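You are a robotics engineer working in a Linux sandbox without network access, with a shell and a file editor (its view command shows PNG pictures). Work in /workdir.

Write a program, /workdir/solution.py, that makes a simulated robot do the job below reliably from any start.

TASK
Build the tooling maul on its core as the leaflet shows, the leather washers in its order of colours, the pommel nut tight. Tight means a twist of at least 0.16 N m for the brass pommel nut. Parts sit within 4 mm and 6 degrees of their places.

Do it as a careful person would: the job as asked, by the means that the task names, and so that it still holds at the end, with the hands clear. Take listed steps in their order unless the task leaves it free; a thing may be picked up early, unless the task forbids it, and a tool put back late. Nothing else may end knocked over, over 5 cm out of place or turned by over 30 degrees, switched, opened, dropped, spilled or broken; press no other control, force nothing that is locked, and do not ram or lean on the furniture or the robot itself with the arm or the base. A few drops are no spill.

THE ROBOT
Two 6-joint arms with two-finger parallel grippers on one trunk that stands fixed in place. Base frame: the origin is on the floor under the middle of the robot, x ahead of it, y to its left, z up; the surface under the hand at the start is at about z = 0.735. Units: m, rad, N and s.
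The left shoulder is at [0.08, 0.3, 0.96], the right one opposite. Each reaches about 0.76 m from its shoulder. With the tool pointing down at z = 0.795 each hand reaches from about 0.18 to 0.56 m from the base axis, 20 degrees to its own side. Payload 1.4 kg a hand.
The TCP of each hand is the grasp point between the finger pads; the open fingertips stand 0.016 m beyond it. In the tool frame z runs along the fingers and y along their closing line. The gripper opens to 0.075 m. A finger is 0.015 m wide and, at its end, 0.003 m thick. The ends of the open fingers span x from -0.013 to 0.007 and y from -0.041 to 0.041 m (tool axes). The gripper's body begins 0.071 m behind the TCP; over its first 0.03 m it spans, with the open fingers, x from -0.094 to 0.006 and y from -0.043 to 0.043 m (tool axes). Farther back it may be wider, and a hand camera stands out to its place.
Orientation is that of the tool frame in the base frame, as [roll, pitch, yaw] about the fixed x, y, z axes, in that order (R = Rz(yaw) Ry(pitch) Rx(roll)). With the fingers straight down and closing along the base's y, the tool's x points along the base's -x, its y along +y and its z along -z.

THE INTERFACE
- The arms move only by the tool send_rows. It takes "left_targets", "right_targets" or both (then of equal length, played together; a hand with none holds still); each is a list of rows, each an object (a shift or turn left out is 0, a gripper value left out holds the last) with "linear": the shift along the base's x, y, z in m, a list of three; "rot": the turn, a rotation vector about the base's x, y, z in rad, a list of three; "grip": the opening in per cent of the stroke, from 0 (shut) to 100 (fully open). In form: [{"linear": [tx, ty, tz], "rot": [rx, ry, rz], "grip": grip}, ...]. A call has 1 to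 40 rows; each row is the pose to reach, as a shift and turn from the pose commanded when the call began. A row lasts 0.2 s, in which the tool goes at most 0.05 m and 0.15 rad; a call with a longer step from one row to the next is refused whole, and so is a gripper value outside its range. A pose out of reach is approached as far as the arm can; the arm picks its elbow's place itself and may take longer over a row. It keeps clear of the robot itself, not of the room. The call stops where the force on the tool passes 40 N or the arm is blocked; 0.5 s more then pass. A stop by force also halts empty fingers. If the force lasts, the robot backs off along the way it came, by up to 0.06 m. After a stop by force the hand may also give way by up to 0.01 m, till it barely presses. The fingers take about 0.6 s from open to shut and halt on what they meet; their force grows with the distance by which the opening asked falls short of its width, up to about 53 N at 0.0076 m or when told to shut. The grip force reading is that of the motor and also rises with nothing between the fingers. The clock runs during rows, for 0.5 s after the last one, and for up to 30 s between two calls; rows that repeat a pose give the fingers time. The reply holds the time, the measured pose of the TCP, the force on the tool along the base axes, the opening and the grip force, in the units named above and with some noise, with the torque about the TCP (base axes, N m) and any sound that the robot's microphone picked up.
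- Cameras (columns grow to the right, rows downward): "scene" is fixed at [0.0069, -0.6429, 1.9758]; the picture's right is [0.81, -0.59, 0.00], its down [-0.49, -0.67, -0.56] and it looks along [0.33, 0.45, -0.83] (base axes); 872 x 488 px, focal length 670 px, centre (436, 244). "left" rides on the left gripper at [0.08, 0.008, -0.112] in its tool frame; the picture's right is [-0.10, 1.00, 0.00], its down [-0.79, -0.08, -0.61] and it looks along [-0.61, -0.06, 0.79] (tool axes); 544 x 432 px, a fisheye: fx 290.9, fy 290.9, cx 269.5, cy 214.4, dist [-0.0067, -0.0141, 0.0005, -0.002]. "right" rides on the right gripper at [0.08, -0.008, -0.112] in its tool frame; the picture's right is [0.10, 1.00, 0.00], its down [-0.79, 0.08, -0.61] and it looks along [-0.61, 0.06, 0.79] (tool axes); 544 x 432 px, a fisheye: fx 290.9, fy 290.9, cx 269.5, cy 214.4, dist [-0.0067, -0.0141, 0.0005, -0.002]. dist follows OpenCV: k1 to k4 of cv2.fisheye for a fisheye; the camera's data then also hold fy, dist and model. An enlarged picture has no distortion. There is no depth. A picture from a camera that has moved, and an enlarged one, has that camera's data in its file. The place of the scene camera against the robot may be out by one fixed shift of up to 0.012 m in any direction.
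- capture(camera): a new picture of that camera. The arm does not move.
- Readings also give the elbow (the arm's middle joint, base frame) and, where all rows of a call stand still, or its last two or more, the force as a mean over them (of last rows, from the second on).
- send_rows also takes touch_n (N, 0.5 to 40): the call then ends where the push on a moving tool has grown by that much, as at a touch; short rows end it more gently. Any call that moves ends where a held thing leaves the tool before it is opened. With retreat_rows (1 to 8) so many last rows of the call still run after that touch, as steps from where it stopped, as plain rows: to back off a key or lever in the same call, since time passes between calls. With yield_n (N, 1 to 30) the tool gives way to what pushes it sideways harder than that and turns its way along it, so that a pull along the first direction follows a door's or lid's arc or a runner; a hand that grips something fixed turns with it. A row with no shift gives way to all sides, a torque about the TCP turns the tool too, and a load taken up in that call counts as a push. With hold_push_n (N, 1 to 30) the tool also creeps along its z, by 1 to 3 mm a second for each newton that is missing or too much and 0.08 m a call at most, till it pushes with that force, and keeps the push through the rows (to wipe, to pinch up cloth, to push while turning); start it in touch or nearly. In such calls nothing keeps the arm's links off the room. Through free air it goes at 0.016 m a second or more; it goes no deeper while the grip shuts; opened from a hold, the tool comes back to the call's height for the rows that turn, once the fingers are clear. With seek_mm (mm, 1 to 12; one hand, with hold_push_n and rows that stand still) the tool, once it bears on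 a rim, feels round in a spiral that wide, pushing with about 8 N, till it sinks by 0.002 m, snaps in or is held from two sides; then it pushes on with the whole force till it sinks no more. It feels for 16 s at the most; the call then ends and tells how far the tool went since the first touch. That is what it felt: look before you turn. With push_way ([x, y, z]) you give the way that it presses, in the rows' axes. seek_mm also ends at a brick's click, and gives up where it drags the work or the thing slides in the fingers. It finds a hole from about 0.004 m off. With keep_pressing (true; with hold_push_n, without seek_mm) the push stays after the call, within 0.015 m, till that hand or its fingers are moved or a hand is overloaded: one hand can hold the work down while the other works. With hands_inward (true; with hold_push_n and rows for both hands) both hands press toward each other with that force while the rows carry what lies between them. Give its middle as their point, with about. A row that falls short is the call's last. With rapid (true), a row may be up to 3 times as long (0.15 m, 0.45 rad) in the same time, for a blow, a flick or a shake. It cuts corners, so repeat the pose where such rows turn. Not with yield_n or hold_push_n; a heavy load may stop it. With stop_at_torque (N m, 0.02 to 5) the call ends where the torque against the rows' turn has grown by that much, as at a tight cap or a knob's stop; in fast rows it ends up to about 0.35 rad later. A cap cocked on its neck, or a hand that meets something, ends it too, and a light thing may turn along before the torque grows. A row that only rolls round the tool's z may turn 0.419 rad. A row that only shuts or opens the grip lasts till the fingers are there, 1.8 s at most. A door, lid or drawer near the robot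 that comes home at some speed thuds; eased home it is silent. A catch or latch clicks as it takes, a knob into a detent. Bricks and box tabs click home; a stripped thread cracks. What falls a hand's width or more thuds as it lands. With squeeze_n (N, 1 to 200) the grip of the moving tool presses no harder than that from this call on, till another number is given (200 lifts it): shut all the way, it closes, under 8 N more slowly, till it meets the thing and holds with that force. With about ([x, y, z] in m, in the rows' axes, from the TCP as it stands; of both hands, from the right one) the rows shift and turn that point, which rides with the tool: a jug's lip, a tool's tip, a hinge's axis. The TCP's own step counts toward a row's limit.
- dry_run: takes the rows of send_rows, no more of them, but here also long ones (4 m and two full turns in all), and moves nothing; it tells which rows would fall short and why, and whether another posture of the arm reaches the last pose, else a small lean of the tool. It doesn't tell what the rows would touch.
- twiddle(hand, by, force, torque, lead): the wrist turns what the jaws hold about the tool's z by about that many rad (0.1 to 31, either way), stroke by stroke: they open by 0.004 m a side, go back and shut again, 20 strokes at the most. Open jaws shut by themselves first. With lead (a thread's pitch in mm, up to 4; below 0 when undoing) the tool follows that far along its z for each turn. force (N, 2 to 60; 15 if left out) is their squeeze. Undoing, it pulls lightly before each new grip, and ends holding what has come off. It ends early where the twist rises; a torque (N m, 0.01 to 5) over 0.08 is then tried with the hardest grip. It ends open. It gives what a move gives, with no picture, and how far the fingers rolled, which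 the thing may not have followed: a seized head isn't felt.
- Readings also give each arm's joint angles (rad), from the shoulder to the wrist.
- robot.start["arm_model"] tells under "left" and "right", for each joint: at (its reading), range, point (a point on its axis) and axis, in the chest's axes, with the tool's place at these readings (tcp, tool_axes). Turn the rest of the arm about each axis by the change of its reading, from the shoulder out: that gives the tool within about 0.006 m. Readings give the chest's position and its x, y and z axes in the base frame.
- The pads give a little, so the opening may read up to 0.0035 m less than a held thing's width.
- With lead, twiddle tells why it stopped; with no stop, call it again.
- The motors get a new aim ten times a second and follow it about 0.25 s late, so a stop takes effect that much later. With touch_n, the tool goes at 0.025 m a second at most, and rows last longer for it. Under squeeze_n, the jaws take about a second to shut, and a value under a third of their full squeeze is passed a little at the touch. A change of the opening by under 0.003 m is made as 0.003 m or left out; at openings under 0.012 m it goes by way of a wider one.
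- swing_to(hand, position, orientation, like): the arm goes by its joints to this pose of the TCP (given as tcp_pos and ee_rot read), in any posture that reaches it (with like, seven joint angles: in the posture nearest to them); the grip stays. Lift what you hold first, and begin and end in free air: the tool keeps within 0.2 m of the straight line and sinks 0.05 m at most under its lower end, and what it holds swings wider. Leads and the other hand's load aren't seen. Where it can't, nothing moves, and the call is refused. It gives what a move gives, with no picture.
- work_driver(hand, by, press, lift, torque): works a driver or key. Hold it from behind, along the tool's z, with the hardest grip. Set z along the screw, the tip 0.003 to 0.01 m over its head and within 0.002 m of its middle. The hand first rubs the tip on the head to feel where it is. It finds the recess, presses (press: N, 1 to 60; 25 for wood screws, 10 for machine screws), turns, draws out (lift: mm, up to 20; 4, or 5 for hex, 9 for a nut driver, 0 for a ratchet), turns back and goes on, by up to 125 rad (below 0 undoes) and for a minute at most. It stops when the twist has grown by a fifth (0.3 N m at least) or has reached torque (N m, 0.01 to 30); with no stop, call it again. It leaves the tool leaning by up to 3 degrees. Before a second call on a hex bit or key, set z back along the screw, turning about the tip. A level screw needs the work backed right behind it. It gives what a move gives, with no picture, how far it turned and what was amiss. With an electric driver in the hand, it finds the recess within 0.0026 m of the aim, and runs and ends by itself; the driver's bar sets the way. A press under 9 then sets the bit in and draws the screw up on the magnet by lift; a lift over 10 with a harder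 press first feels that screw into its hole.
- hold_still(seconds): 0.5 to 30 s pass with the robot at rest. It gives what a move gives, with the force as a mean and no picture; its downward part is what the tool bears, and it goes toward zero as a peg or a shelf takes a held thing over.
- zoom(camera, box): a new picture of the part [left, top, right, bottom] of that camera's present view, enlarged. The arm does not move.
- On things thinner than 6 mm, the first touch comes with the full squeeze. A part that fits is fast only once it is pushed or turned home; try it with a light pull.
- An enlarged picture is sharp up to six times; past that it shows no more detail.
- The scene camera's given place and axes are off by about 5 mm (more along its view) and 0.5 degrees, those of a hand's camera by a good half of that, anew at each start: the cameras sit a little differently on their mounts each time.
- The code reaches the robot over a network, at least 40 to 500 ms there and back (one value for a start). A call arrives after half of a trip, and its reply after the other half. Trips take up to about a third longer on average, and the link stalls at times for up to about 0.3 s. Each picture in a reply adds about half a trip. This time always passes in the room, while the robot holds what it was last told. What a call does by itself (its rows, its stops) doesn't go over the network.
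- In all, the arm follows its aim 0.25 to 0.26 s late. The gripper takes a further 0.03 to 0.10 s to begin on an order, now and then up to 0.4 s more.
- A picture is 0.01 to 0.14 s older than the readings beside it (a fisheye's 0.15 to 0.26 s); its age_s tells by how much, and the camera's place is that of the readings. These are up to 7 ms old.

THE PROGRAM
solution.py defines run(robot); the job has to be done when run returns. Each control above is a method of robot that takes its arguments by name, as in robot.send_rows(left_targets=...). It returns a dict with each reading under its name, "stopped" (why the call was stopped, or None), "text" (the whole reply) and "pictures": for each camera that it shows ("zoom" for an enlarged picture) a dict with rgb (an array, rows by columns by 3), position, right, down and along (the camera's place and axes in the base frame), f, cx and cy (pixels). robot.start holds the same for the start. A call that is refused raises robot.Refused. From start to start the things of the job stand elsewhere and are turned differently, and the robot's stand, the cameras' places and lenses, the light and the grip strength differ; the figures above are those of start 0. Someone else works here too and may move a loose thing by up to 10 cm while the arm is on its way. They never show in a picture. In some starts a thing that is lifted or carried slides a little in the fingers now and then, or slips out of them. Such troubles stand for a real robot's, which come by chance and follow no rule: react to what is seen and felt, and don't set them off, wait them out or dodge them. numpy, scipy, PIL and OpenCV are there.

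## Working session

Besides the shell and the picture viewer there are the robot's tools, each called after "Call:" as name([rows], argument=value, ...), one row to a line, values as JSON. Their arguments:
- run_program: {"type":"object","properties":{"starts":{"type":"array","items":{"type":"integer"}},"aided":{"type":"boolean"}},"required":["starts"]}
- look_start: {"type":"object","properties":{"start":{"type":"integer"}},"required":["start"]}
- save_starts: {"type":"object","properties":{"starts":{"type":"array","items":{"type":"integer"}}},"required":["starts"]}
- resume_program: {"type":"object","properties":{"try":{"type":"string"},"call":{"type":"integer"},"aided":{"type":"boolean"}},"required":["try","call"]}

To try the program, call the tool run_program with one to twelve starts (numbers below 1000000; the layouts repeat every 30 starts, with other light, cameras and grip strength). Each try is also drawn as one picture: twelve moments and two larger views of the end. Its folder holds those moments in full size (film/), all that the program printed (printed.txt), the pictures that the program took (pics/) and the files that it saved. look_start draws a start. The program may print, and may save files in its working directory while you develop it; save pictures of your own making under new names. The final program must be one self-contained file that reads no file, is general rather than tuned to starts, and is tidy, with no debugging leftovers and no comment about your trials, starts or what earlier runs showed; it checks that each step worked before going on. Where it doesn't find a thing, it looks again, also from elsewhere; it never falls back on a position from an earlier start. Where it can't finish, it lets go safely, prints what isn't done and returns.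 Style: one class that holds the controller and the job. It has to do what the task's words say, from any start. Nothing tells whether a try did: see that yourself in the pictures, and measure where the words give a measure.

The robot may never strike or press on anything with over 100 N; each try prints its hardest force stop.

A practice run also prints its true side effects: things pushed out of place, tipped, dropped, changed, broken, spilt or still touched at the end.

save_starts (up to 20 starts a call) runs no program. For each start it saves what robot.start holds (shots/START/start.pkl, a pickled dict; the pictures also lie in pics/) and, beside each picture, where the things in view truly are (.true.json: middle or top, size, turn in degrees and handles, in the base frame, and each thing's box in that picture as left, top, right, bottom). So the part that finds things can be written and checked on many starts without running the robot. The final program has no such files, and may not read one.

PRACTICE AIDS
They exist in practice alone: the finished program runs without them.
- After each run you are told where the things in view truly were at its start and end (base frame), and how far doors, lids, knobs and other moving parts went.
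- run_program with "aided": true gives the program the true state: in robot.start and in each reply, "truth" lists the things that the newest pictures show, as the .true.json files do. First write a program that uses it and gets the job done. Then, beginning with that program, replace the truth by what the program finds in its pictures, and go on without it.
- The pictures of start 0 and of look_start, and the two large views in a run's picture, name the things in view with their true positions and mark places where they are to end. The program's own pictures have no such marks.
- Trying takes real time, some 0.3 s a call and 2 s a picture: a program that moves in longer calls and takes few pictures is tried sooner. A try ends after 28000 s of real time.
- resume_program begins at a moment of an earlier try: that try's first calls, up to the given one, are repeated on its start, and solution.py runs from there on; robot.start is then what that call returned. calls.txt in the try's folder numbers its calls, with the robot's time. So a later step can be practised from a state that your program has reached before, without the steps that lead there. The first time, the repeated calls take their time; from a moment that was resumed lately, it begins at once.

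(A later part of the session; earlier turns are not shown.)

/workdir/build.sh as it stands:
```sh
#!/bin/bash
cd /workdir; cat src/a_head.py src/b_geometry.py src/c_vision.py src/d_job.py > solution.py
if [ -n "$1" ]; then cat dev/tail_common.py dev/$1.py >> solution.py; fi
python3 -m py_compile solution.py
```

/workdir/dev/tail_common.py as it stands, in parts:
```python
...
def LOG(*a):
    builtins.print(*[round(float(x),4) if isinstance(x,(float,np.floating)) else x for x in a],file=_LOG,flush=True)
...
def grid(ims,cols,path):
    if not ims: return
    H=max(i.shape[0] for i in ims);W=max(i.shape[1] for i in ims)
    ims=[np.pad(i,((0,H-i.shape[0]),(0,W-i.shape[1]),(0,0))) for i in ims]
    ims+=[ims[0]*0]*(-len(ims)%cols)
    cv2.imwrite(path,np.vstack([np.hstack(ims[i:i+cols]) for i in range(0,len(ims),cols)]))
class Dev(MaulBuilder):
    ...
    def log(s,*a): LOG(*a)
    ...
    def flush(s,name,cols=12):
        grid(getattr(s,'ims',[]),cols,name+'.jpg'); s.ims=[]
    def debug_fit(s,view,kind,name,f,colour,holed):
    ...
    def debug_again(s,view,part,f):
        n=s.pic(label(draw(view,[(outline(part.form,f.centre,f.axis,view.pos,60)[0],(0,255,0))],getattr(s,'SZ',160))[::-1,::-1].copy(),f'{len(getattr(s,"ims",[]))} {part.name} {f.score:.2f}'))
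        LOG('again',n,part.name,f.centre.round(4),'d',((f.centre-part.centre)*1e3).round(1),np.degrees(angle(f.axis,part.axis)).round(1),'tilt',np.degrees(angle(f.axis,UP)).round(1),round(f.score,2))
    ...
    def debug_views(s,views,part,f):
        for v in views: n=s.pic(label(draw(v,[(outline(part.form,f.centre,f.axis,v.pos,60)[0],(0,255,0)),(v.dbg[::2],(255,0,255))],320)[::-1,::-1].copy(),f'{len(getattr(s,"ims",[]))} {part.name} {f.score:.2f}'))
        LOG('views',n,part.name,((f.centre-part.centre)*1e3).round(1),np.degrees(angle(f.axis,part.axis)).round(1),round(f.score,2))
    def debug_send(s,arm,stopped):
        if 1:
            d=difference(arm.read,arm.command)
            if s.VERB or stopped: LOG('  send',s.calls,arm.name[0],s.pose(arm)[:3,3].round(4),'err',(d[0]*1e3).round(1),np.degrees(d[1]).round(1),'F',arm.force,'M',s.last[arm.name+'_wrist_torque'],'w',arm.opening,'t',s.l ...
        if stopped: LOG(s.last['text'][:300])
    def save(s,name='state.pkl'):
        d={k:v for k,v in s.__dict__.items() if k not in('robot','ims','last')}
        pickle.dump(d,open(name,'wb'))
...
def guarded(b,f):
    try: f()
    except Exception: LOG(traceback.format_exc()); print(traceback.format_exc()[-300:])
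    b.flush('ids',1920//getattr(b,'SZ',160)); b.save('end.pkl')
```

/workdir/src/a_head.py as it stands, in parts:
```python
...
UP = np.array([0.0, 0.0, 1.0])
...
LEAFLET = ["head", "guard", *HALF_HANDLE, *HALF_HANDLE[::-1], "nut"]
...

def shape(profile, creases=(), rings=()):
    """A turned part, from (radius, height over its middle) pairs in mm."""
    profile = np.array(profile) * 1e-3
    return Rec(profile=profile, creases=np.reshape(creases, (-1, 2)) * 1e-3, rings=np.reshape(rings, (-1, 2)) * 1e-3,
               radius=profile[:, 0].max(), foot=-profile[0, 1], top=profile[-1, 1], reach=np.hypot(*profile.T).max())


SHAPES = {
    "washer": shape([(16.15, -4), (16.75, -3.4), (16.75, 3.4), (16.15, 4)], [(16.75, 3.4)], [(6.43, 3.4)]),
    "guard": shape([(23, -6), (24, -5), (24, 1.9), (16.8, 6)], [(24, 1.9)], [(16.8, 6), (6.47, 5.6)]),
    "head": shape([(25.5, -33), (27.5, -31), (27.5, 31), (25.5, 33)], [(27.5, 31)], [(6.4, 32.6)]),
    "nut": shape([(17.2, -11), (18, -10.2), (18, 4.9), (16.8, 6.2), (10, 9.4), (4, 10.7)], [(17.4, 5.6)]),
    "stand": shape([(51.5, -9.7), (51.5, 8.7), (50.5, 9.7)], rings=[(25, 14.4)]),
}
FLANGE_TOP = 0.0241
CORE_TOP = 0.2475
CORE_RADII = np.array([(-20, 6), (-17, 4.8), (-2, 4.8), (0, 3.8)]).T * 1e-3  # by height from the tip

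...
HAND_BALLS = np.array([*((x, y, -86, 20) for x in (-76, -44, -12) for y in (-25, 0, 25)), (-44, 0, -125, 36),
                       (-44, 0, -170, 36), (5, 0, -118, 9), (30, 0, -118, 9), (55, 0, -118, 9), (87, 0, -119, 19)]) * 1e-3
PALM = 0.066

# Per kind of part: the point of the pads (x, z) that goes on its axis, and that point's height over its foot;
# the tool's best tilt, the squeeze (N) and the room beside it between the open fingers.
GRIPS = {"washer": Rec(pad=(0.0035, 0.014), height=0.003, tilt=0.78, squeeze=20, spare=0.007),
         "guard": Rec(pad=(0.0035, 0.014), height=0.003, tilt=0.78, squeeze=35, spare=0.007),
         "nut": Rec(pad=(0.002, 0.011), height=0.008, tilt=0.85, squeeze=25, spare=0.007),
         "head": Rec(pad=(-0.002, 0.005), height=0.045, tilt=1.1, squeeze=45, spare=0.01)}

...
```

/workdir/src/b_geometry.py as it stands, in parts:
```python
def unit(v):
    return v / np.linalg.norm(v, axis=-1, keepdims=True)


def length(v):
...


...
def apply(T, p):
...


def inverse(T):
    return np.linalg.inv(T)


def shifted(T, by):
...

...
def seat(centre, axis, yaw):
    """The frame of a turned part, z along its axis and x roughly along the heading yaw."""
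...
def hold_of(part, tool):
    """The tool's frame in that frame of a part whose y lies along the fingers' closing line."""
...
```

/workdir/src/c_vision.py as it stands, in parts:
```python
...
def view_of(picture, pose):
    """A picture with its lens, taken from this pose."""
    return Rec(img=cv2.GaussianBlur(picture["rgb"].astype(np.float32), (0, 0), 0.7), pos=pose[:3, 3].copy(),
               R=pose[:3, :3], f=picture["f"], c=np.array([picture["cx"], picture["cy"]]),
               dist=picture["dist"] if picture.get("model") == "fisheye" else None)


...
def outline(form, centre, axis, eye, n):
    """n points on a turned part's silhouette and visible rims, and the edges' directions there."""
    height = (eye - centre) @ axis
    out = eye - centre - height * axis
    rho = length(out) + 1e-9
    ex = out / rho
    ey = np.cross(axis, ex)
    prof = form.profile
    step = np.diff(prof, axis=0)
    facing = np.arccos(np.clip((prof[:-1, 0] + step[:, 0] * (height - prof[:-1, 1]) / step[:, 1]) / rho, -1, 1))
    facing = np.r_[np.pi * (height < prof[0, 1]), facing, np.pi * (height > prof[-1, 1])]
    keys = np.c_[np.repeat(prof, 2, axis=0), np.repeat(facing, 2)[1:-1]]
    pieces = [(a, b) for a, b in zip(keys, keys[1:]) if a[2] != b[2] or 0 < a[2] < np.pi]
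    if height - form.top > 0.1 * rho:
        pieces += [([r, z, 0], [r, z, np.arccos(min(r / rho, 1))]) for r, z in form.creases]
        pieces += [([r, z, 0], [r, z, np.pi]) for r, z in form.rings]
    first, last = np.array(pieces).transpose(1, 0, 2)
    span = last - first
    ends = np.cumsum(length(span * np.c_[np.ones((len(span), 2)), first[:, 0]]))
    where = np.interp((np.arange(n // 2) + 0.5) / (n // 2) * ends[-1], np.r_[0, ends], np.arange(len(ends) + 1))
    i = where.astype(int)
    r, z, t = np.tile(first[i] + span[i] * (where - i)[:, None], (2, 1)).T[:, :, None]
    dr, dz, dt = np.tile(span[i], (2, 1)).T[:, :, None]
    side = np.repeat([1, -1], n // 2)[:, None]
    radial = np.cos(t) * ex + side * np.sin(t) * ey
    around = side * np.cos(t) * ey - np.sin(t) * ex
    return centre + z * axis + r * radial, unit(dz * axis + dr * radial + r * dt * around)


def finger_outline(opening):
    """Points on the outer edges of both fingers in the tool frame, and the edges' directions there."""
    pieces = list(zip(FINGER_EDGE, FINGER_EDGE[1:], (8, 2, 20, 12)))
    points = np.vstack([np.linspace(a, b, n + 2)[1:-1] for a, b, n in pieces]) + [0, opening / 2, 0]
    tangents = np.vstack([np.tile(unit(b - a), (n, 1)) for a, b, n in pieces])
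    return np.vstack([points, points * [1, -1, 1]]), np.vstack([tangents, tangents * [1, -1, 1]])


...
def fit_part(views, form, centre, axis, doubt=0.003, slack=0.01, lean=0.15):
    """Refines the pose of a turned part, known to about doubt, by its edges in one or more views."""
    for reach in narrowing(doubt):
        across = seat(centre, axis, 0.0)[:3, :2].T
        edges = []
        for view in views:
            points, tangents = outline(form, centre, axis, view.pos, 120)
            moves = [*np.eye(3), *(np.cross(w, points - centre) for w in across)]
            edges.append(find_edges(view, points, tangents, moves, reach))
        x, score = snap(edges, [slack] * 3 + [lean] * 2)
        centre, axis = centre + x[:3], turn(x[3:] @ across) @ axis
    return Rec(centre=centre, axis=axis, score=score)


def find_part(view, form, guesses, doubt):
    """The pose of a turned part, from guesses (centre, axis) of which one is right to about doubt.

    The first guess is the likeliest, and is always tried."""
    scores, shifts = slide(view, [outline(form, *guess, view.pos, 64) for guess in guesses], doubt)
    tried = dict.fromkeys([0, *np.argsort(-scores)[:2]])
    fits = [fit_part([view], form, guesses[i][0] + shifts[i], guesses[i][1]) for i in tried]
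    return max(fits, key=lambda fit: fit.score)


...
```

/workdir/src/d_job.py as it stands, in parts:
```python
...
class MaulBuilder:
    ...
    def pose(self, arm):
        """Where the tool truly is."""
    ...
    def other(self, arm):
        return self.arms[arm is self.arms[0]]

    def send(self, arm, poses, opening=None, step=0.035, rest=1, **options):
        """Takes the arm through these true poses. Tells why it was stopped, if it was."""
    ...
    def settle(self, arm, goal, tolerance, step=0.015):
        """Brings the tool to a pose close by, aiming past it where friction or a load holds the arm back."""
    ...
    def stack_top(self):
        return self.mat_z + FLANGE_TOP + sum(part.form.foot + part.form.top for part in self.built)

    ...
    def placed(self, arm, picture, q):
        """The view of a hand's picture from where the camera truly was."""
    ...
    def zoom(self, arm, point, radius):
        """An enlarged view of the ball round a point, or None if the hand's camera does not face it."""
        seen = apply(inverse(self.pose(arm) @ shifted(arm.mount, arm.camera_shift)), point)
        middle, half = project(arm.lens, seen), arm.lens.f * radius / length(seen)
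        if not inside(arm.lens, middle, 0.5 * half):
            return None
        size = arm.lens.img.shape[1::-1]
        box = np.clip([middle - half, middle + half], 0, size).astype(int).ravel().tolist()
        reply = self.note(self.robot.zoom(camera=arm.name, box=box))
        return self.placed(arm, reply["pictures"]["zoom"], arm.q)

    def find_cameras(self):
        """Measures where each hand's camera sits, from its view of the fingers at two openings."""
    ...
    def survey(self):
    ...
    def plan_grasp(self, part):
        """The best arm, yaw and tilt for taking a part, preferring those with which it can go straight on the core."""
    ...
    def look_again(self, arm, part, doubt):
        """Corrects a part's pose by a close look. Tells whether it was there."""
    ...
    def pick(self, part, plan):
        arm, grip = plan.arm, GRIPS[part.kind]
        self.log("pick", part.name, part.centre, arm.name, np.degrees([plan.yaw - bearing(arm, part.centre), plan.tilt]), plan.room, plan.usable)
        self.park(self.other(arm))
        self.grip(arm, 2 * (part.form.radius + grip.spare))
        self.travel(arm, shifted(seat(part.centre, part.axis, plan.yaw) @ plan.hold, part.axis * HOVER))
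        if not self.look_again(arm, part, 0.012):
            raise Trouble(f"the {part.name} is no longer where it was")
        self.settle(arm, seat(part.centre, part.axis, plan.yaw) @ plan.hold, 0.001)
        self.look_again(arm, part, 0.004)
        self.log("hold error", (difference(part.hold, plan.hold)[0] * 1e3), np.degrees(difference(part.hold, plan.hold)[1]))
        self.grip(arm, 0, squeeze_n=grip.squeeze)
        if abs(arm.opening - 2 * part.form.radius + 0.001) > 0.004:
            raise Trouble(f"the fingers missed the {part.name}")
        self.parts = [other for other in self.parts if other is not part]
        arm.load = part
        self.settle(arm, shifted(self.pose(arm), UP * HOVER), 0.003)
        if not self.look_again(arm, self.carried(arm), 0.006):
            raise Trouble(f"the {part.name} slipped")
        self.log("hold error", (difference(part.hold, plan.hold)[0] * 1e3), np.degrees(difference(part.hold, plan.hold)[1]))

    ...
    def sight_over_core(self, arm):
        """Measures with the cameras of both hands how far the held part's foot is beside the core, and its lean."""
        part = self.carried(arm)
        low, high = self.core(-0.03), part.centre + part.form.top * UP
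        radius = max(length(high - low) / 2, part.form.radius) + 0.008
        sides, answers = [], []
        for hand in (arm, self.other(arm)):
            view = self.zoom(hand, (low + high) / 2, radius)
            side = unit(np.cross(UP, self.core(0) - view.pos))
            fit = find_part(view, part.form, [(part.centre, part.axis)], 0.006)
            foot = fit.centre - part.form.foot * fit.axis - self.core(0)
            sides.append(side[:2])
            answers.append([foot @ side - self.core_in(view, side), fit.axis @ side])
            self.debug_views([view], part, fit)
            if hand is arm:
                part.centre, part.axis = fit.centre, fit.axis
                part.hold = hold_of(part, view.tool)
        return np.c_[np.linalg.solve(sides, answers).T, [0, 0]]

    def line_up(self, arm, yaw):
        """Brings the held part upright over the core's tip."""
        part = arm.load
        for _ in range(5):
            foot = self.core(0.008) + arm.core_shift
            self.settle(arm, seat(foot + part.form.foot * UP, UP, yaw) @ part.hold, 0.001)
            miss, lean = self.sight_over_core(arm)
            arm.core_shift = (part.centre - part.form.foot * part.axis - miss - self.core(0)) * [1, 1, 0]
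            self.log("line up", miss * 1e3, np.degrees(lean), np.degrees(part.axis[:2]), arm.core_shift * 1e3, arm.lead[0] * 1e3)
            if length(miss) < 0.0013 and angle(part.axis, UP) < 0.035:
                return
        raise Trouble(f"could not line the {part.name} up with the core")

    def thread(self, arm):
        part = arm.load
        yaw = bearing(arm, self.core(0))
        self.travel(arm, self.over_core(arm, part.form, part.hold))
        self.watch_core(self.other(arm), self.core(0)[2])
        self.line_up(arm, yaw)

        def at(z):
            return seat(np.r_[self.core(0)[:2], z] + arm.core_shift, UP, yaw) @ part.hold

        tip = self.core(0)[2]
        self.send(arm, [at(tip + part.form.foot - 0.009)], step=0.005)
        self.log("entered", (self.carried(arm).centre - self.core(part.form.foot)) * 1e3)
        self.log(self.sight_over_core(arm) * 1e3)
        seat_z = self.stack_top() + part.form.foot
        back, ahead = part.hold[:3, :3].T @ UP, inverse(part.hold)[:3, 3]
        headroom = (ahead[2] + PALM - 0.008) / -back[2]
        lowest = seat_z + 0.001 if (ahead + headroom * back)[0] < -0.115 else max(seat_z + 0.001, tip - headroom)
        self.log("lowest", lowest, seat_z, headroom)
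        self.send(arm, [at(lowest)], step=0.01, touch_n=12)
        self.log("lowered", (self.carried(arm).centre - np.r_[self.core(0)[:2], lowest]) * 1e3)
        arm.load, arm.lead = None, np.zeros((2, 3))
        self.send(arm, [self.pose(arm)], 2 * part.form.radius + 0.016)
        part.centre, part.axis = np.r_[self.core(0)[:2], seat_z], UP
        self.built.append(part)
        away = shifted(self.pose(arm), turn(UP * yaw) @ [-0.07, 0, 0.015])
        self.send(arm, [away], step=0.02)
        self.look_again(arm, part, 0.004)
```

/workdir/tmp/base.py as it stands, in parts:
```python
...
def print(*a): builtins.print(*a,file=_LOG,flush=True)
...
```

```bash
cd /workdir && cut -c1-330 runs/017_start6/log.txt | sed 's/  */ /g' | tail -n +128 | grep -v "^core\|^views" | awk '/^ send/{c++; if ($0 ~ /force|stop|block/ || c%1==0) {print substr($0,1,125)}; next} {print}' | head -70
```

```text
 send 319 r [ 0.3451 -0.1383 0.8064] err [-0.1 -0.4 -0.2] [-0.2 0.2 0.1] F [-0.7 0.6 0.9] M [-0.07, 0.03, -0.03] w 0.0322 t 1
 send 320 r [ 0.3468 -0.1371 0.808 ] err [-0.3 -0.8 -0.1] [-0. 0.2 -0.1] F [0.2 0.8 1.5] M [-0.05, 0.04, 0.02] w 0.0322 t 199
again 24 black [ 0.3463 -0.1379 0.7956] d [-1.9 -2.5 0.1] 1.3 tilt 1.2 0.39
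hold error [7.9923 0.3486 0.263 ] [ 0.5978 -2.3095 -0.0121]
 send 322 r [ 0.4988 -0.0437 1.0311] err [-1. -0.9 -0.3] [-0.2 0.1 -0. ] F [-3.9 -1.3 -0.7] M [-0.12, 0.06, 0.0] w 0.0322 t 2
 send 323 l [0.3364 0.355 0.9301] err [ 1.9 -0.5 0.1] [ 0.2 -0.2 -0. ] F [ 1. -0.5 -0.2] M [0.0, -0.02, 0.01] w 0.0745 t 205.
 send 324 l [0.3644 0.0618 0.9998] err [-1.7 0.4 -1.3] [0.2 0.5 0. ] F [-1.1 1.7 0.1] M [0.04, 0.06, -0.04] w 0.0745 t 209.0 
 send 325 r [ 0.5015 -0.0418 1.016 ] err [-0.5 -0.8 1.7] [-0.1 -0.1 0.1] F [0.6 0.8 0.6] M [-0.06, 0.02, -0.03] w 0.0322 t 21
 send 326 r [ 0.5023 -0.0415 1.0147] err [-0.5 -1.1 1.2] [-0.1 -0.1 0.1] F [-0.1 -0.2 0.6] M [-0.01, 0.02, 0.0] w 0.0322 t 21
line up [1.3997 2.9221 0. ] [ 0.4434 -1.2429 0. ] [ 0.7388 -1.0381] [ 0.0907 -1.2511 0. ] [ 0.0769 0.4849 -1.3312]
 send 329 r [ 0.501 -0.0431 1.0117] err [ 0.1 0.4 -1.9] [ 0.1 0.4 -0. ] F [2.4 0.6 0.1] M [0.0, 0.03, 0.02] w 0.0322 t 212.8 
 send 330 r [ 0.5015 -0.0427 1.015 ] err [ 0.8 1.3 -0.8] [0.4 0.1 0. ] F [ 1.3 0.9 -2.1] M [0.02, -0.02, 0.02] w 0.0322 t 213
 send 331 r [ 0.5006 -0.0436 1.0149] err [ 0.5 1.2 -0.8] [0.3 0.2 0. ] F [4. 1.9 1.3] M [0.03, 0.0, 0.01] w 0.0322 t 214.8 
line up [ 0.8569 -0.2313 0. ] [-0.6636 -0.0393 0. ] [-0.1116 0.347 ] [ 0.0155 -0.6091 0. ] [-0.6234 -0.9412 0.7632]
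 send 334 r [ 0.4991 -0.0447 0.9978] err [-0.3 -0.3 -0.9] [-0.5 -0. -0. ] F [4.3 2.7 1.3] M [-0.07, 0.02, -0.02] w 0.0322 t 2
entered [-0.9309 -1.9045 -9.1963]
[[-0.9412 -1.221 0. ]
 [-5.0765 2.5283 0. ]]
lowest 0.8941 0.8498 0.097
 send 337 r [ 0.4998 -0.0447 0.9082] err [ 0.2 -0.5 1.7] [-0.5 0.1 -0.1] F [-0.3 0.3 1.2] M [-0.04, 0.06, -0.01] w 0.0322 t 2
lowered [-0.4645 -2.1051 2.3241]
 send 338 r [ 0.5006 -0.0443 0.9091] err [0.9 0.4 1. ] [ 0.1 -0.3 -0. ] F [-0.8 -1.4 0.3] M [-0.01, -0.01, 0.02] w 0.049 t 22
 send 339 r [ 0.4407 -0.0796 0.9235] err [ 0.5 0.1 -0.6] [-0.2 0.3 -0.1] F [3.6 2.4 0.1] M [0.02, 0.0, 0.0] w 0.049 t 224.5 
again 31 black [ 0.5017 -0.0426 0.8527] d [1.6 0.6 2.9] 0.6 tilt 0.6 0.53
cpu 4.1248
pick burgundy [ 0.3401 -0.2897 0.7479] right [ 0. 45.] 0.0162 True
 send 341 l [0.3355 0.3549 0.9305] err [ 1. -0.5 0.5] [ 0.1 -0.2 -0.2] F [2.4 0.6 1.1] M [0.04, -0.04, 0.06] w 0.0745 t 229.7
 send 342 r [ 0.4405 -0.0796 0.9234] err [ 0.3 -0. -0.7] [-0.2 0.4 0. ] F [2.3 2.1 0.2] M [0.01, 0.03, 0.03] w 0.049 t 230.5 
 send 343 r [ 0.3326 -0.2897 0.8039] err [-0.1 0.3 -0.4] [0. 0.1 0.1] F [ 1.8 0.3 -4. ] M [-0.08, -0.05, 0.02] w 0.049 t 233.
again 32 burgundy [ 0.3404 -0.2891 0.7499] d [0.4 0.6 1.9] 0.2 tilt 0.3 0.62
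 send 345 r [ 0.3328 -0.2899 0.7643] err [0. 0. 0.] [0. 0. 0.] F [-0.2 -0.3 -2.9] M [0.0, -0.04, -0.01] w 0.049 t 235.2 stopp
time_s: 235.2
left_tcp_pos: [0.3356, 0.3549, 0.9293]
left_ee_rot: [3.115, 0.396, -3.044]
left_contact_force: [-0.5, 0.4, -1.1]
left_wrist_torque: [0.0, 0.02, 0.0]
left_grip_width: 0.0745
left_gripper_force: 0.1
left_joint angles: [-0.19, -0.145, 0.0, 2.169, 0.719, 1.56, -0.084]
left_elbow: [0.0421, 
 send 346 r [ 0.3381 -0.289 0.7637] err [5.1 0. 4.7] [-0.2 -1.7 0. ] F [-1.2 -0.7 4.7] M [-0.03, -0.05, -0.01] w 0.049 t 236.
 send 347 r [ 0.3391 -0.2891 0.7637] err [9.7 0.3 6.4] [-0.2 -2.8 0. ] F [1. 0.1 0.7] M [-0.07, -0.02, 0.01] w 0.049 t 237.3 
 send 348 r [ 0.3366 -0.2896 0.7634] err [11.5 0.1 7.8] [-0.3 -3.3 -0. ] F [0.3 0.6 5.7] M [-0.07, -0.02, -0.04] w 0.049 t 23
 send 349 r [ 0.3364 -0.2899 0.7634] err [13.8 -0.4 9.4] [-0.3 -3.9 -0.1] F [-0.1 0.5 3. ] M [-0.09, -0.1, -0.03] w 0.049 t 2
again 33 burgundy [ 0.3383 -0.2896 0.7501] d [-2.1 -0.5 0.2] 0.4 tilt 0.3 0.71
hold error [ 6.238 -0.0865 1.1972] [-0.1053 -1.2073 0.0011]
 send 351 r [ 0.3361 -0.2896 0.7635] err [13.5 -0.2 9.5] [-0.3 -3.9 -0.1] F [-1.1 0. 4.9] M [-0.03, -0.07, -0.02] w 0.0304 t 
 send 352 r [ 0.3256 -0.2894 0.801 ] err [-0.2 0.3 -0.3] [-0.2 0. 0.2] F [ 0.2 -0.7 -2.7] M [-0.07, -0.09, -0.01] w 0.0304 t 
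 send 353 r [ 0.332 -0.2901 0.8062] err [-1.2 -0. -0.3] [-0.1 0.3 0.1] F [-1.4 -0.4 1.5] M [-0.02, 0.09, -0.02] w 0.0304 t 24
 send 354 r [ 0.3347 -0.2898 0.8072] err [-1.3 -0.1 -0.9] [-0.1 0.5 0.1] F [1.8 0.7 0.2] M [-0.01, 0.01, -0.02] w 0.0304 t 24
again 34 burgundy [ 0.3334 -0.2897 0.7951] d [-2.3 -0.2 0.5] 1.3 tilt 1.9 0.36
hold error [9.0079 0.3078 0.2871] [ 0.0676 -2.4048 -0.0014]
 send 356 r [ 0.4993 -0.0425 1.032 ] err [-1.9 -0.3 0.5] [0.1 0.4 0. ] F [0.3 0.1 0.4] M [0.0, 0.11, 0.04] w 0.0304 t 249.8 
 send 357 l [0.3354 0.355 0.9303] err [ 0.9 -0.5 0.3] [ 0.2 -0. -0.1] F [-0.3 -0.7 0.1] M [0.0, -0.01, 0.02] w 0.0745 t 250.6
 send 358 l [0.3651 0.0612 1.0001] err [-0.9 -0.2 -1. ] [ 0.1 0.2 -0. ] F [-1.5 -0.2 0.8] M [0.05, 0.07, 0.0] w 0.0745 t 254.
 send 359 r [ 0.4997 -0.0431 1.0139] err [-1.6 -0.3 -0.5] [-0.1 0.5 -0.2] F [2.3 2.1 1.4] M [0.01, 0.03, 0.0] w 0.0304 t 255.
 send 360 r [ 0.5001 -0.0433 1.0139] err [-2.3 -0.8 -1.1] [-0.1 0.5 -0.2] F [-2.9 -1.5 -1.6] M [0.04, 0.04, 0.02] w 0.0304 t 
 send 361 r [ 0.5018 -0.0422 1.0161] err [-1.4 0. 0.4] [ 0.1 0.2 -0.2] F [-4.3 -2.3 -1.5] M [0.03, 0.0, 0.01] w 0.0304 t 257.
 send 362 r [ 0.5018 -0.0422 1.016 ] err [-1.1 0.4 1.2] [ 0.1 0.2 -0.2] F [-2.1 -2.2 -0.3] M [0.01, 0.0, 0.01] w 0.0304 t 258
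 send 363 r [ 0.5001 -0.0428 1.0129] err [-2.4 0.1 -1. ] [-0. 0.5 -0.2] F [3. 2.2 0.7] M [0.0, 0.01, 0.01] w 0.0304 t 259.7 
line up [-2.0768 1.2502 0. ] [ 0.1559 -0.2858 0. ] [0.9179 0.2386] [-5.2674 -4.5527 0. ] [ 2.0343 -0.1398 0.4674]
 send 366 r [ 0.5019 -0.0441 1.0117] err [-2.5 -0.2 -2.3] [-0.3 0.6 -0.4] F [ 0.6 1.2 -0.2] M [0.0, 0.03, 0.0] w 0.0304 t 261
 send 367 r [ 0.5033 -0.0436 1.0142] err [-1.4 0. -1.3] [-0.2 0.3 -0.3] F [-3.2 -1. -2.4] M [0.04, -0.01, -0.03] w 0.0304 t 2
 send 368 r [ 0.5031 -0.0437 1.0144] err [-1. 0.1 -0.7] [-0.2 0.3 -0.3] F [1.5 2.2 0.6] M [-0.01, -0.02, 0.0] w 0.0304 t 263.
line up [1.4045 0.197 0. ] [-0.4188 -0.5327 0. ] [-0.0067 -0.2408] [ 0.8441 -1.2194 0. ] [ 1.6692 -0.0278 1.3989]
 send 371 r [ 0.5034 -0.0438 1.0159] err [-0. -0.1 -0.5] [ 0.1 -0.1 -0.1] F [-1.4 0. -2.4] M [0.01, 0.0, -0.03] w 0.0304 t 26
 send 372 r [ 0.5014 -0.0438 1.0142] err [-0.8 -0.2 -1.4] [-0.1 0.1 -0.1] F [-2. -2.8 -1.8] M [0.06, -0.06, 0.05] w 0.0304 t 
line up [ 0.3077 -0.3468 0. ] [-0.5554 -0.306 0. ] [-0.0748 0.034 ] [ 1.0174 -0.6047 0. ] [0.4849 0.0824 0.7287]
 send 375 r [ 0.5012 -0.0436 0.9992] err [-0.8 -0.3 0.5] [-0.3 0.1 0. ] F [-5. -2.3 -1.8] M [-0.04, -0.04, 0.03] w 0.0304 t 2
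entered [ 0.7252 -0.8345 -7.8022]
```

View /workdir/runs/017_start6/ids.jpg

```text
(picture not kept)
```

```bash
cd /workdir && ls runs/017_start6/pics/*zoom*.png | tail -44 | sed -n '26,29p'; python3 -c "
import cv2,glob,numpy as np
fs=sorted(glob.glob('runs/017_start6/pics/*zoom*.png'))[-44:]
ims=[cv2.imread(fs[i])[::-1,::-1] for i in (25,26,2)]
print([i.shape for i in ims])
cv2.imwrite('tmp/v.png',np.hstack([cv2.resize(i,(640,640),interpolation=cv2.INTER_CUBIC) for i in ims]))"; cat dev/lib.py; grep -h -A12 '"cream maul head"' shots/6/pics/*scene.true.json | head -30
```

```text
runs/017_start6/pics/357_zoom.png
runs/017_start6/pics/358_zoom.png
runs/017_start6/pics/362_zoom.png
runs/017_start6/pics/363_zoom.png
[(544, 544, 3), (544, 544, 3), (544, 544, 3)]
import sys,time,pickle,json,glob,os
for f in('a_head','b_geometry','c_vision','d_job'): exec(open(f'/workdir/src/{f}.py').read())
exec(open('/workdir/dev/tail_common.py').read().replace("open('log.txt','w')","sys.stdout"))
def truth(s):
    T={}
    for f in glob.glob(f'/workdir/shots/{s%30}/pics/*.true.json'):
        for t in json.load(open(f))['things']: T[tuple(t['centre'])]=t
    return list(T.values())
def state(run):
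    b=MaulBuilder.__new__(MaulBuilder); b.__dict__.update(pickle.load(open(run+'/state.pkl','rb'))); return b
{"time_s": 0.0, "things": [{"name": "cream maul head", "centre": [0.476, 0.082, 0.777], "size": [0.055, 0.054, 0.066], "yaw": -59.0, "tilt": 0, "foot_top_z": [0.744, 0.81], "box": [336, 158, 371, 204]}, {"name": "brass guard", "centre": [0.624, -0.181, 0.75], "size": [0.048, 0.048, 0.012], "yaw": 149.0, "tilt": 0, "foot_top_z": [0.744, 0.756]}, {"name": "black leather washer", "centre": [0.351, -0.134, 0.748], "size": [0.034, 0.034, 0.008], "yaw": -22.0, "tilt": 0, "foot_top_z": [0.744, 0.752], "box": [326, 304, 347, 325]}, {"name": "burgundy leather washer", "centre": [0.573, -0.381, 0.748], "size": [0.034, 0.034, 0.008], "yaw": 137.0, "tilt": 0, "foot_top_z": [0.744, 0.752], "box": [522, 375, 544, 398]}, {"name": "tan leather washer", "centre": [0.489, 0.32, 0.748], "size": [0.034, 0.034, 0.008], "yaw": 23.0, "tilt": 0, "foot_top_z": [0.744, 0.752], "box": [306, 96, 324, 110]}, {"name": "tan leather washer", "centre": [0.548, -0.242, 0.748], "size": [0.034, 0.034, 0.008], "yaw": 158.0, "tilt": 0, "foot_top_z": [0.744, 0.752], "box": [476, 309, 485, 329]}, {"name": "tan leather washer", "centre": [0.478, -0.123, 0.748], "size": [0.034, 0.034, 0.008], "yaw": -13.0, "tilt": 0, "foot_top_z": [0.744, 0.752]}, {"name": "burgundy leather washer", "centre": [0.34, -0.289, 0.748], "size": [0.034, 0.034, 0.008], "yaw": -103.0, "tilt": 0, "foot_top_z": [0.744, 0.752], "box": [358, 390, 380, 413]}, {"name": "black leather washer", "centre": [0.582, -0.086, 0.748], "size": [0.034, 0.034, 0.008], "yaw": 132.0, "tilt": 0, "foot_top_z": [0.744, 0.752], "box": [451, 229, 459, 241]}, {"name": "tan leather washer", "centre": [0.578, -0.028, 0.748], "size": [0.034, 0.034, 0.008],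 "yaw": 66.0, "tilt": 0, "foot_top_z": [0.744, 0.752], "box": [423, 206, 442, 220]}, {"name": "tan leather washer", "centre": [0.48, 0.225, 0.748], "size": [0.034, 0.034, 0.008], "yaw": 163.0, "tilt": 0, "foot_top_z": [0.744, 0.752], "box": [320, 129, 337, 144]}, {"name": "black leather washer", "centre": [0.363, -0.228, 0.748], "size": [0.034, 0.034, 0.008], "yaw": -142.0, "tilt": 0, "foot_top_z": [0.744, 0.752], "box": [356, 350, 378, 372]}, {"name": "burgundy leather washer", "centre": [0.637, -0.303, 0.748], "size": [0.034, 0.034, 0.008], "yaw": 179.0, "tilt": 0, "foot_top_z": [0.744, 0.752], "box": [531, 317, 552, 338]}, {"name": "tan leather washer", "centre": [0.647, 0.232, 0.748], "size": [0.034, 0.034, 0.008], "yaw": 178.0, "tilt": 0, "foot_top_z": [0.744, 0.752], "box": [396, 99, 413, 114]}, {"name": "tan leather washer", "centre": [0.518, -0.319, 0.748], "size": [0.034, 0.034, 0.008], "yaw": 60.0, "tilt": 0, "foot_top_z": [0.744, 0.752], "box": [471, 361, 493, 379]}, {"name": "tan leather washer", "centre": [0.353, 0.168, 0.748], "size": [0.034, 0.034, 0.008], "yaw": -48.0, "tilt": 0, "foot_top_z": [0.744, 0.752], "box": [266, 173, 285, 189]}]}
```

View /workdir/tmp/v.png

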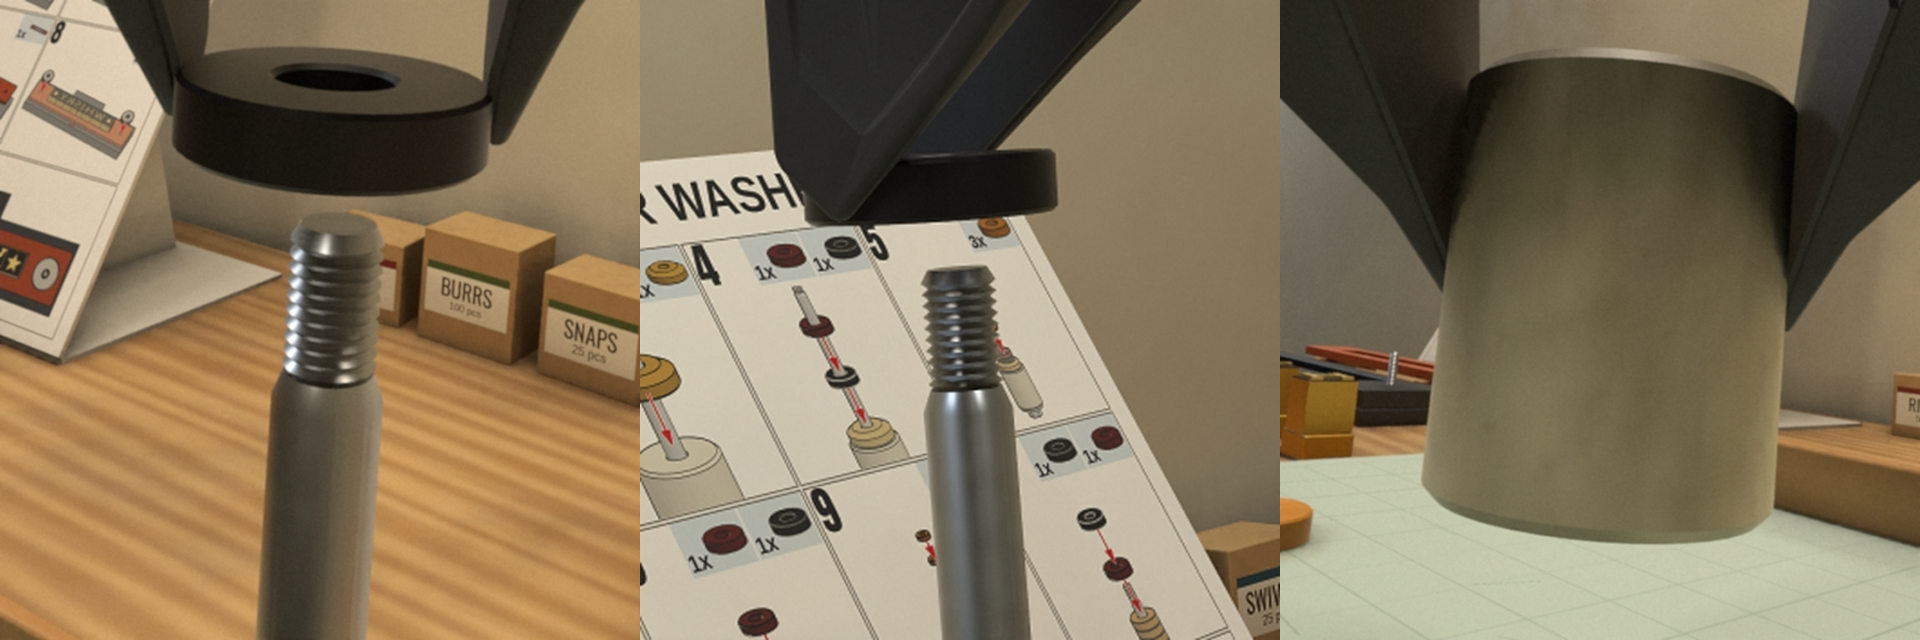

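```bash
cd /workdir && python3 - <<'EOF'
p='src/a_head.py'; s=open(p).read()
old=s[s.index("def shape("):s.index("FLANGE_TOP")]
s=s.replace(old,'''def shape(profile, creases=(), rings=()):
    """A turned part, from (radius, height over its middle) pairs in mm.

    Creases are those corners of the profile that show as edges, rings the edges on its top."""
    profile = np.array(profile) * 1e-3
    return Rec(profile=profile, creases=creases, rings=np.reshape(rings, (-1, 2)) * 1e-3,
               radius=profile[:, 0].max(), foot=-profile[0, 1], top=profile[-1, 1], reach=np.hypot(*profile.T).max())


SHAPES = {
    "washer": shape([(16.15, -4), (16.75, -3.4), (16.75, 3.4), (16.15, 4)], [2], [(6.43, 3.4)]),
    "guard": shape([(23, -6), (24, -5), (24, 1.9), (16.8, 6)], [2, 3], [(6.47, 5.6)]),
    "head": shape([(25.5, -33), (27.5, -31), (27.5, 31), (25.5, 33)], [1, 2, 3], [(6.4, 32.6)]),
    "nut": shape([(17.2, -11), (18, -10.2), (18, 4.9), (16.8, 6.2), (10, 9.4), (4, 10.7)], [2]),
    "stand": shape([(51.5, -9.7), (51.5, 8.7), (50.5, 9.7)], rings=[(25, 14.4)]),
}
''')
s=s.replace("height=0.003, tilt=0.78","height=0.0057, tilt=0.78")
s=s.replace("pad=(0.002, 0.011), height=0.008","pad=(0.002, 0.011), height=0.009")
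s=s.replace("height=0.045, tilt=1.1","height=0.05, tilt=1.1")
open(p,'w').write(s)

p='src/c_vision.py'; s=open(p).read()
s=s.replace("""    if height - form.top > 0.1 * rho:
        pieces += [([r, z, 0], [r, z, np.arccos(min(r / rho, 1))]) for r, z in form.creases]
""","""    pieces += [([*prof[i], 0], [*prof[i], facing[i:i + 2].min()]) for i in form.creases if facing[i:i + 2].min() > 0]
    if height - form.top > 0.1 * rho:
""")
s=s.replace("""dist=picture["dist"] if picture.get("model") == "fisheye" else None)""","""dist=picture["dist"] if picture.get("model") == "fisheye" else None, hands=[])""")
s=s.replace('''def finger_outline(''','''def in_sight(view, points, tangents):
    """Those points of an outline, with their directions, that no finger hides."""
    seen = np.ones(len(points), bool)
    for tool, opening in view.hands:
        eye, ends = apply(inverse(tool), view.pos), apply(inverse(tool), points)
        for y in (-opening / 2 + 0.0004, opening / 2 - 0.0004):
            share = (y - eye[1]) / (ends[:, 1] - eye[1] + 1e-12)
            x, _, z = (eye + share[:, None] * (ends - eye)).T
            seen &= ~((0 < share) & (share < 1) & (x < 0.008) & (z < 0.018) & (x > 1.2 * z - 0.026))
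    return (points[seen], tangents[seen]) if seen.sum() > 8 else (points, tangents)


def finger_outline(''')
s=s.replace("            points, tangents = outline(form, centre, axis, view.pos, 120)","            points, tangents = in_sight(view, *outline(form, centre, axis, view.pos, 120))")
s=s.replace("[outline(form, *guess, view.pos, 64) for guess in guesses]","[in_sight(view, *outline(form, *guess, view.pos, 64)) for guess in guesses]")
open(p,'w').write(s)

p='src/d_job.py'; s=open(p).read()
s=s.replace('''        return self.placed(arm, reply["pictures"]["zoom"], arm.q)
''','''        view = self.placed(arm, reply["pictures"]["zoom"], arm.q)
        view.hands = [(self.pose(hand), hand.opening) for hand in self.arms]
        return view
''')
s=s.replace('''        self.settle(arm, seat(part.centre, part.axis, plan.yaw) @ plan.hold, 0.001)
        self.look_again(arm, part, 0.004)
''','''        self.settle(arm, shifted(seat(part.centre, part.axis, plan.yaw) @ plan.hold, part.axis * 0.01), 0.001)
        self.look_again(arm, part, 0.004)
        self.send(arm, [seat(part.centre, part.axis, plan.yaw) @ plan.hold], step=0.003)
        self.look_again(arm, part, 0.004)
''')
s=s.replace('''            if hand is arm:
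                part.centre, part.axis = fit.centre, fit.axis
                part.hold = hold_of(part, view.tool)
        return np.c_[np.linalg.solve(sides, answers).T, [0, 0]]
''','''            if hand is arm:
                part.centre = fit.centre
        miss, lean = np.c_[np.linalg.solve(sides, answers).T, [0, 0]]
        self.log("lean", np.degrees(lean[:2]), np.degrees(part.axis[:2]))
        part.axis = unit(UP + lean)
        part.hold = hold_of(part, self.pose(arm))
        return miss
''')
s=s.replace("miss, lean = self.sight_over_core(arm)","miss = self.sight_over_core(arm)").replace("np.degrees(lean), np.degrees(part.axis[:2]), arm.core","arm.core")
old=s[s.index("        back, ahead = part.hold"):s.index('        self.send(arm, [at(lowest)]')]
s=s.replace(old,'''        balls = apply(part.hold, HAND_BALLS[:, :3])
        over = length(balls[:, :2]) < HAND_BALLS[:, 3] + 0.009
        lowest = (tip + 0.006 + HAND_BALLS[over, 3] - balls[over, 2]).max(initial=seat_z + 0.001)
        self.log("lowest", lowest, seat_z)
''')
open(p,'w').write(s)
p='src/a_head.py'; s=open(p).read()
s=s.replace("PALM = 0.066\n","")
open(p,'w').write(s)

p='dev/tail_common.py'; s=open(p).read()
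s=s.replace("outline(part.form,f.centre,f.axis,view.pos,60)[0]","in_sight(view,*outline(part.form,f.centre,f.axis,view.pos,60))[0]")
s=s.replace("outline(part.form,f.centre,f.axis,v.pos,60)[0]","in_sight(v,*outline(part.form,f.centre,f.axis,v.pos,60))[0]")
s=s.replace("        if stopped: LOG(s.last['text'][:300])\n","        if 'sound' in s.last or 'heard' in s.last['text'] or 'microphone' in s.last['text']: LOG('SOUND',s.last['text'][-300:])\n")
s=s.replace("        return s\ndef guarded","        for p in s.parts+s.built+[a.load for a in s.arms if a.load]: p.form=SHAPES[p.kind]\n        return s\ndef guarded")
s=s.replace("    b.flush('ids',1920//getattr(b,'SZ',160))","    b.flush('ids',1920//getattr(b,'SZ',160))")
s=s.replace("""        grid(getattr(s,'ims',[]),cols,name+'.jpg'); s.ims=[]""","""        ims=getattr(s,'ims',[]); n=cols*max(1,1300//getattr(s,'SZ',160))
        for k in range(0,len(ims),n): grid(ims[k:k+n],cols,f'{name}{k//n}.jpg')
        s.ims=[]""")
s=s.replace("(v.dbg[::2],(255,0,255))],320)","(v.dbg[::2],(255,0,255))],getattr(s,'SZ',160))")
open(p,'w').write(s)
EOF
cat > dev/t_stack.py <<'EOF'
def run(robot):
    b=Dev(robot)
    def job():
        b.find_cameras(); b.survey(); b.flush('survey'); b.save(); LOG('SAVED at call',b.calls); b.SZ=240
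        for name in LEAFLET[:-1]:
            plans=[(b.plan_grasp(p),p) for p in b.parts if p.name==name]
            plan,part=min([x for x in plans if x[0]],key=lambda x:x[0].cost)
            b.pick(part,plan); b.thread(plan.arm); LOG('cpu',time.process_time())
        LOG(b.last['text'], list(b.last))
    guarded(b,job)
EOF
./build.sh t_stack
```

```text
(no output)
```

Call:
run_program(starts=[10])

```text
start 10: the program ran to its end; ended at 116 s after 254 calls; force stops 0; side effects: maul head is still touched; picture: runs/018_start10/film.png
truly, at the start (base frame, m): cream maul head middle [0.579, 0.283, 0.777], turned 81.0 degrees; brass guard middle [0.337, -0.107, 0.75], turned 14.0 degrees; black leather washer middle [0.631, 0.154, 0.748], turned -124.0 degrees; burgundy leather washer middle [0.532, -0.407, 0.748], turned 76.0 degrees; tan leather washer middle [0.429, 0.314, 0.748], turned -120.0 degrees; tan leather washer middle [0.626, -0.244, 0.748], turned -43.0 degrees; tan leather washer middle [0.494, 0.318, 0.748], turned -3.0 degrees; burgundy leather washer middle [0.648, -0.118, 0.748], turned 8.0 degrees; black leather washer middle [0.463, 0.151, 0.748], turned -116.0 degrees; tan leather washer middle [0.473, 0.051, 0.748], turned -139.0 degrees; tan leather washer middle [0.411, -0.1, 0.748], turned 142.0 degrees; black leather washer middle [0.575, -0.31, 0.748], turned -138.0 degrees; burgundy leather washer middle [0.391, -0.239, 0.748], turned 134.0 degrees; tan leather washer middle [0.622, 0.216, 0.748], turned 112.0 degrees; tan leather washer middle [0.623, -0.02, 0.748], turned -152.0 degrees; tan leather washer middle [0.356, 0.105, 0.748], turned 29.0 degrees
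truly, at the end (base frame, m): cream maul head middle [0.523, 0.257, 0.785], turned 97.0 degrees; brass guard middle [0.337, -0.107, 0.75], turned 14.0 degrees; black leather washer middle [0.631, 0.154, 0.748], turned -124.0 degrees; burgundy leather washer middle [0.532, -0.407, 0.748], turned 76.0 degrees; tan leather washer middle [0.429, 0.314, 0.748], turned -120.0 degrees; tan leather washer middle [0.626, -0.244, 0.748], turned -43.0 degrees; tan leather washer middle [0.494, 0.318, 0.748], turned -3.0 degrees; burgundy leather washer middle [0.648, -0.118, 0.748], turned 8.0 degrees; black leather washer middle [0.463, 0.151, 0.748], turned -116.0 degrees; tan leather washer middle [0.473, 0.051, 0.748], turned -139.0 degrees; tan leather washer middle [0.411, -0.1, 0.748], turned 142.0 degrees; black leather washer middle [0.575, -0.31, 0.748], turned -138.0 degrees; burgundy leather washer middle [0.391, -0.239, 0.748], turned 134.0 degrees; tan leather washer middle [0.622, 0.216, 0.748], turned 112.0 degrees; tan leather washer middle [0.623, -0.02, 0.748], turned -152.0 degrees; tan leather washer middle [0.356, 0.105, 0.748], turned 29.0 degrees
: f()
         ~^^
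  File "solution.py", line 1014, in job
    b.pick(part,plan); b.thread(plan.arm); LOG('cpu',time.process_time())
    ~~~~~~^^^^^^^^^^^
  File "solution.py", line 846, in pick
    raise Trouble(f"the fingers missed the {part.name}")
<run_path>.Trouble: the fingers missed the head
```

```bash
cd /workdir && sed -n '/SAVED/,$p' runs/018_start10/log.txt | cut -c1-170 | sed 's/  */ /g' | head -30; ls runs/018_start10
```

```text
SAVED at call 241
pick head [0.5805 0.2823 0.7763] left [10. 60.] 0.0158 True
 send 242 r [ 0.3345 -0.3551 0.9297] err [ 0. 0.5 -0.4] [-0.1 0.3 -0.3] F [ 0.3 0.2 -0.7] M [-0.02, 0.02, -0.04] w 0.0148 t 101.5 
 send 243 l [0.4494 0.3596 0.8789] err [-0.7 -0.3 -1.3] [-0.1 0.2 -0.2] F [-2. 0. 0.7] M [-0.01, 0.01, 0.06] w 0.0751 t 102.7 
 send 244 l [0.5752 0.2808 0.8395] err [-0.1 -0.8 0.4] [-0.3 0.1 -0.1] F [0.5 0.7 1.6] M [0.02, 0.05, 0.0] w 0.0751 t 105.6 
again 0 head [0.5836 0.2929 0.7645] d [ 3.2 10.6 -11.7] 0.1 tilt 0.3 0.26
 send 246 l [0.5808 0.2916 0.7966] err [ 2.7 -0.7 4. ] [-0.2 -1.1 0.2] F [-2.9 -0.3 2.8] M [-0.02, -0.03, 0.05] w 0.0751 t 107.4 
 send 247 l [0.5815 0.2917 0.7958] err [ 5.1 -1. 6.2] [-0.3 -1.7 0.3] F [-1.2 -0.7 3.8] M [-0.07, 0.03, 0.05] w 0.0751 t 108.4 
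 send 248 l [0.5814 0.2918 0.7956] err [ 7.3 -1.3 8.2] [-0.8 -2.5 0.2] F [-0.2 0.2 3.2] M [-0.04, 0.08, 0.09] w 0.0751 t 109.5 
 send 249 l [0.5816 0.292 0.7954] err [ 9.7 -1.5 10.1] [-1.3 -3.1 0. ] F [-0.3 -1.1 2.7] M [-0.15, 0.04, 0.06] w 0.0751 t 110.6 
 send 250 l [0.5815 0.2904 0.7954] err [11.9 -3.2 12.1] [-1.6 -3.8 0.1] F [ 1.5 -1.4 1.8] M [-0.18, 0.06, 0.05] w 0.0751 t 111.7 
again 1 head [0.5848 0.288 0.7677] d [ 1.2 -4.9 3.2] 1.8 tilt 1.7 0.19
 send 252 l [0.5858 0.2893 0.7926] err [16.6 -4.4 19. ] [-1.8 -5.3 0.1] F [-1.2 0.7 7.6] M [-0.34, 0.18, -0.08] w 0.0751 t 113.5 
again 2 head [0.5817 0.2954 0.769 ] d [-2. 2.6 4.4] 1.2 tilt 1.1 0.11
hold error [ -4.2359 -11.3286 56.9845] [-0.0999 0.0182 -0. ]
 send 254 l [0.5941 0.2853 0.8019] err [25.5 -8.4 27.8] [-3. -8. 0.2] F [ 3.4 -1.8 6.2] M [-0.25, 0.39, 0.15] w 0.0 t 116.3 
Traceback (most recent call last):
 File "solution.py", line 1004, in guarded
 try: f()
 ~^^
 File "solution.py", line 1014, in job
 b.pick(part,plan); b.thread(plan.arm); LOG('cpu',time.process_time())
 ~~~~~~^^^^^^^^^^^
 File "solution.py", line 846, in pick
 raise Trouble(f"the fingers missed the {part.name}")
<run_path>.Trouble: the fingers missed the head

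calls.txt
end.pkl
film
film.png
ids0.jpg
log.txt
pics
printed.txt
solution.py
state.pkl
survey0.jpg
survey1.jpg
```

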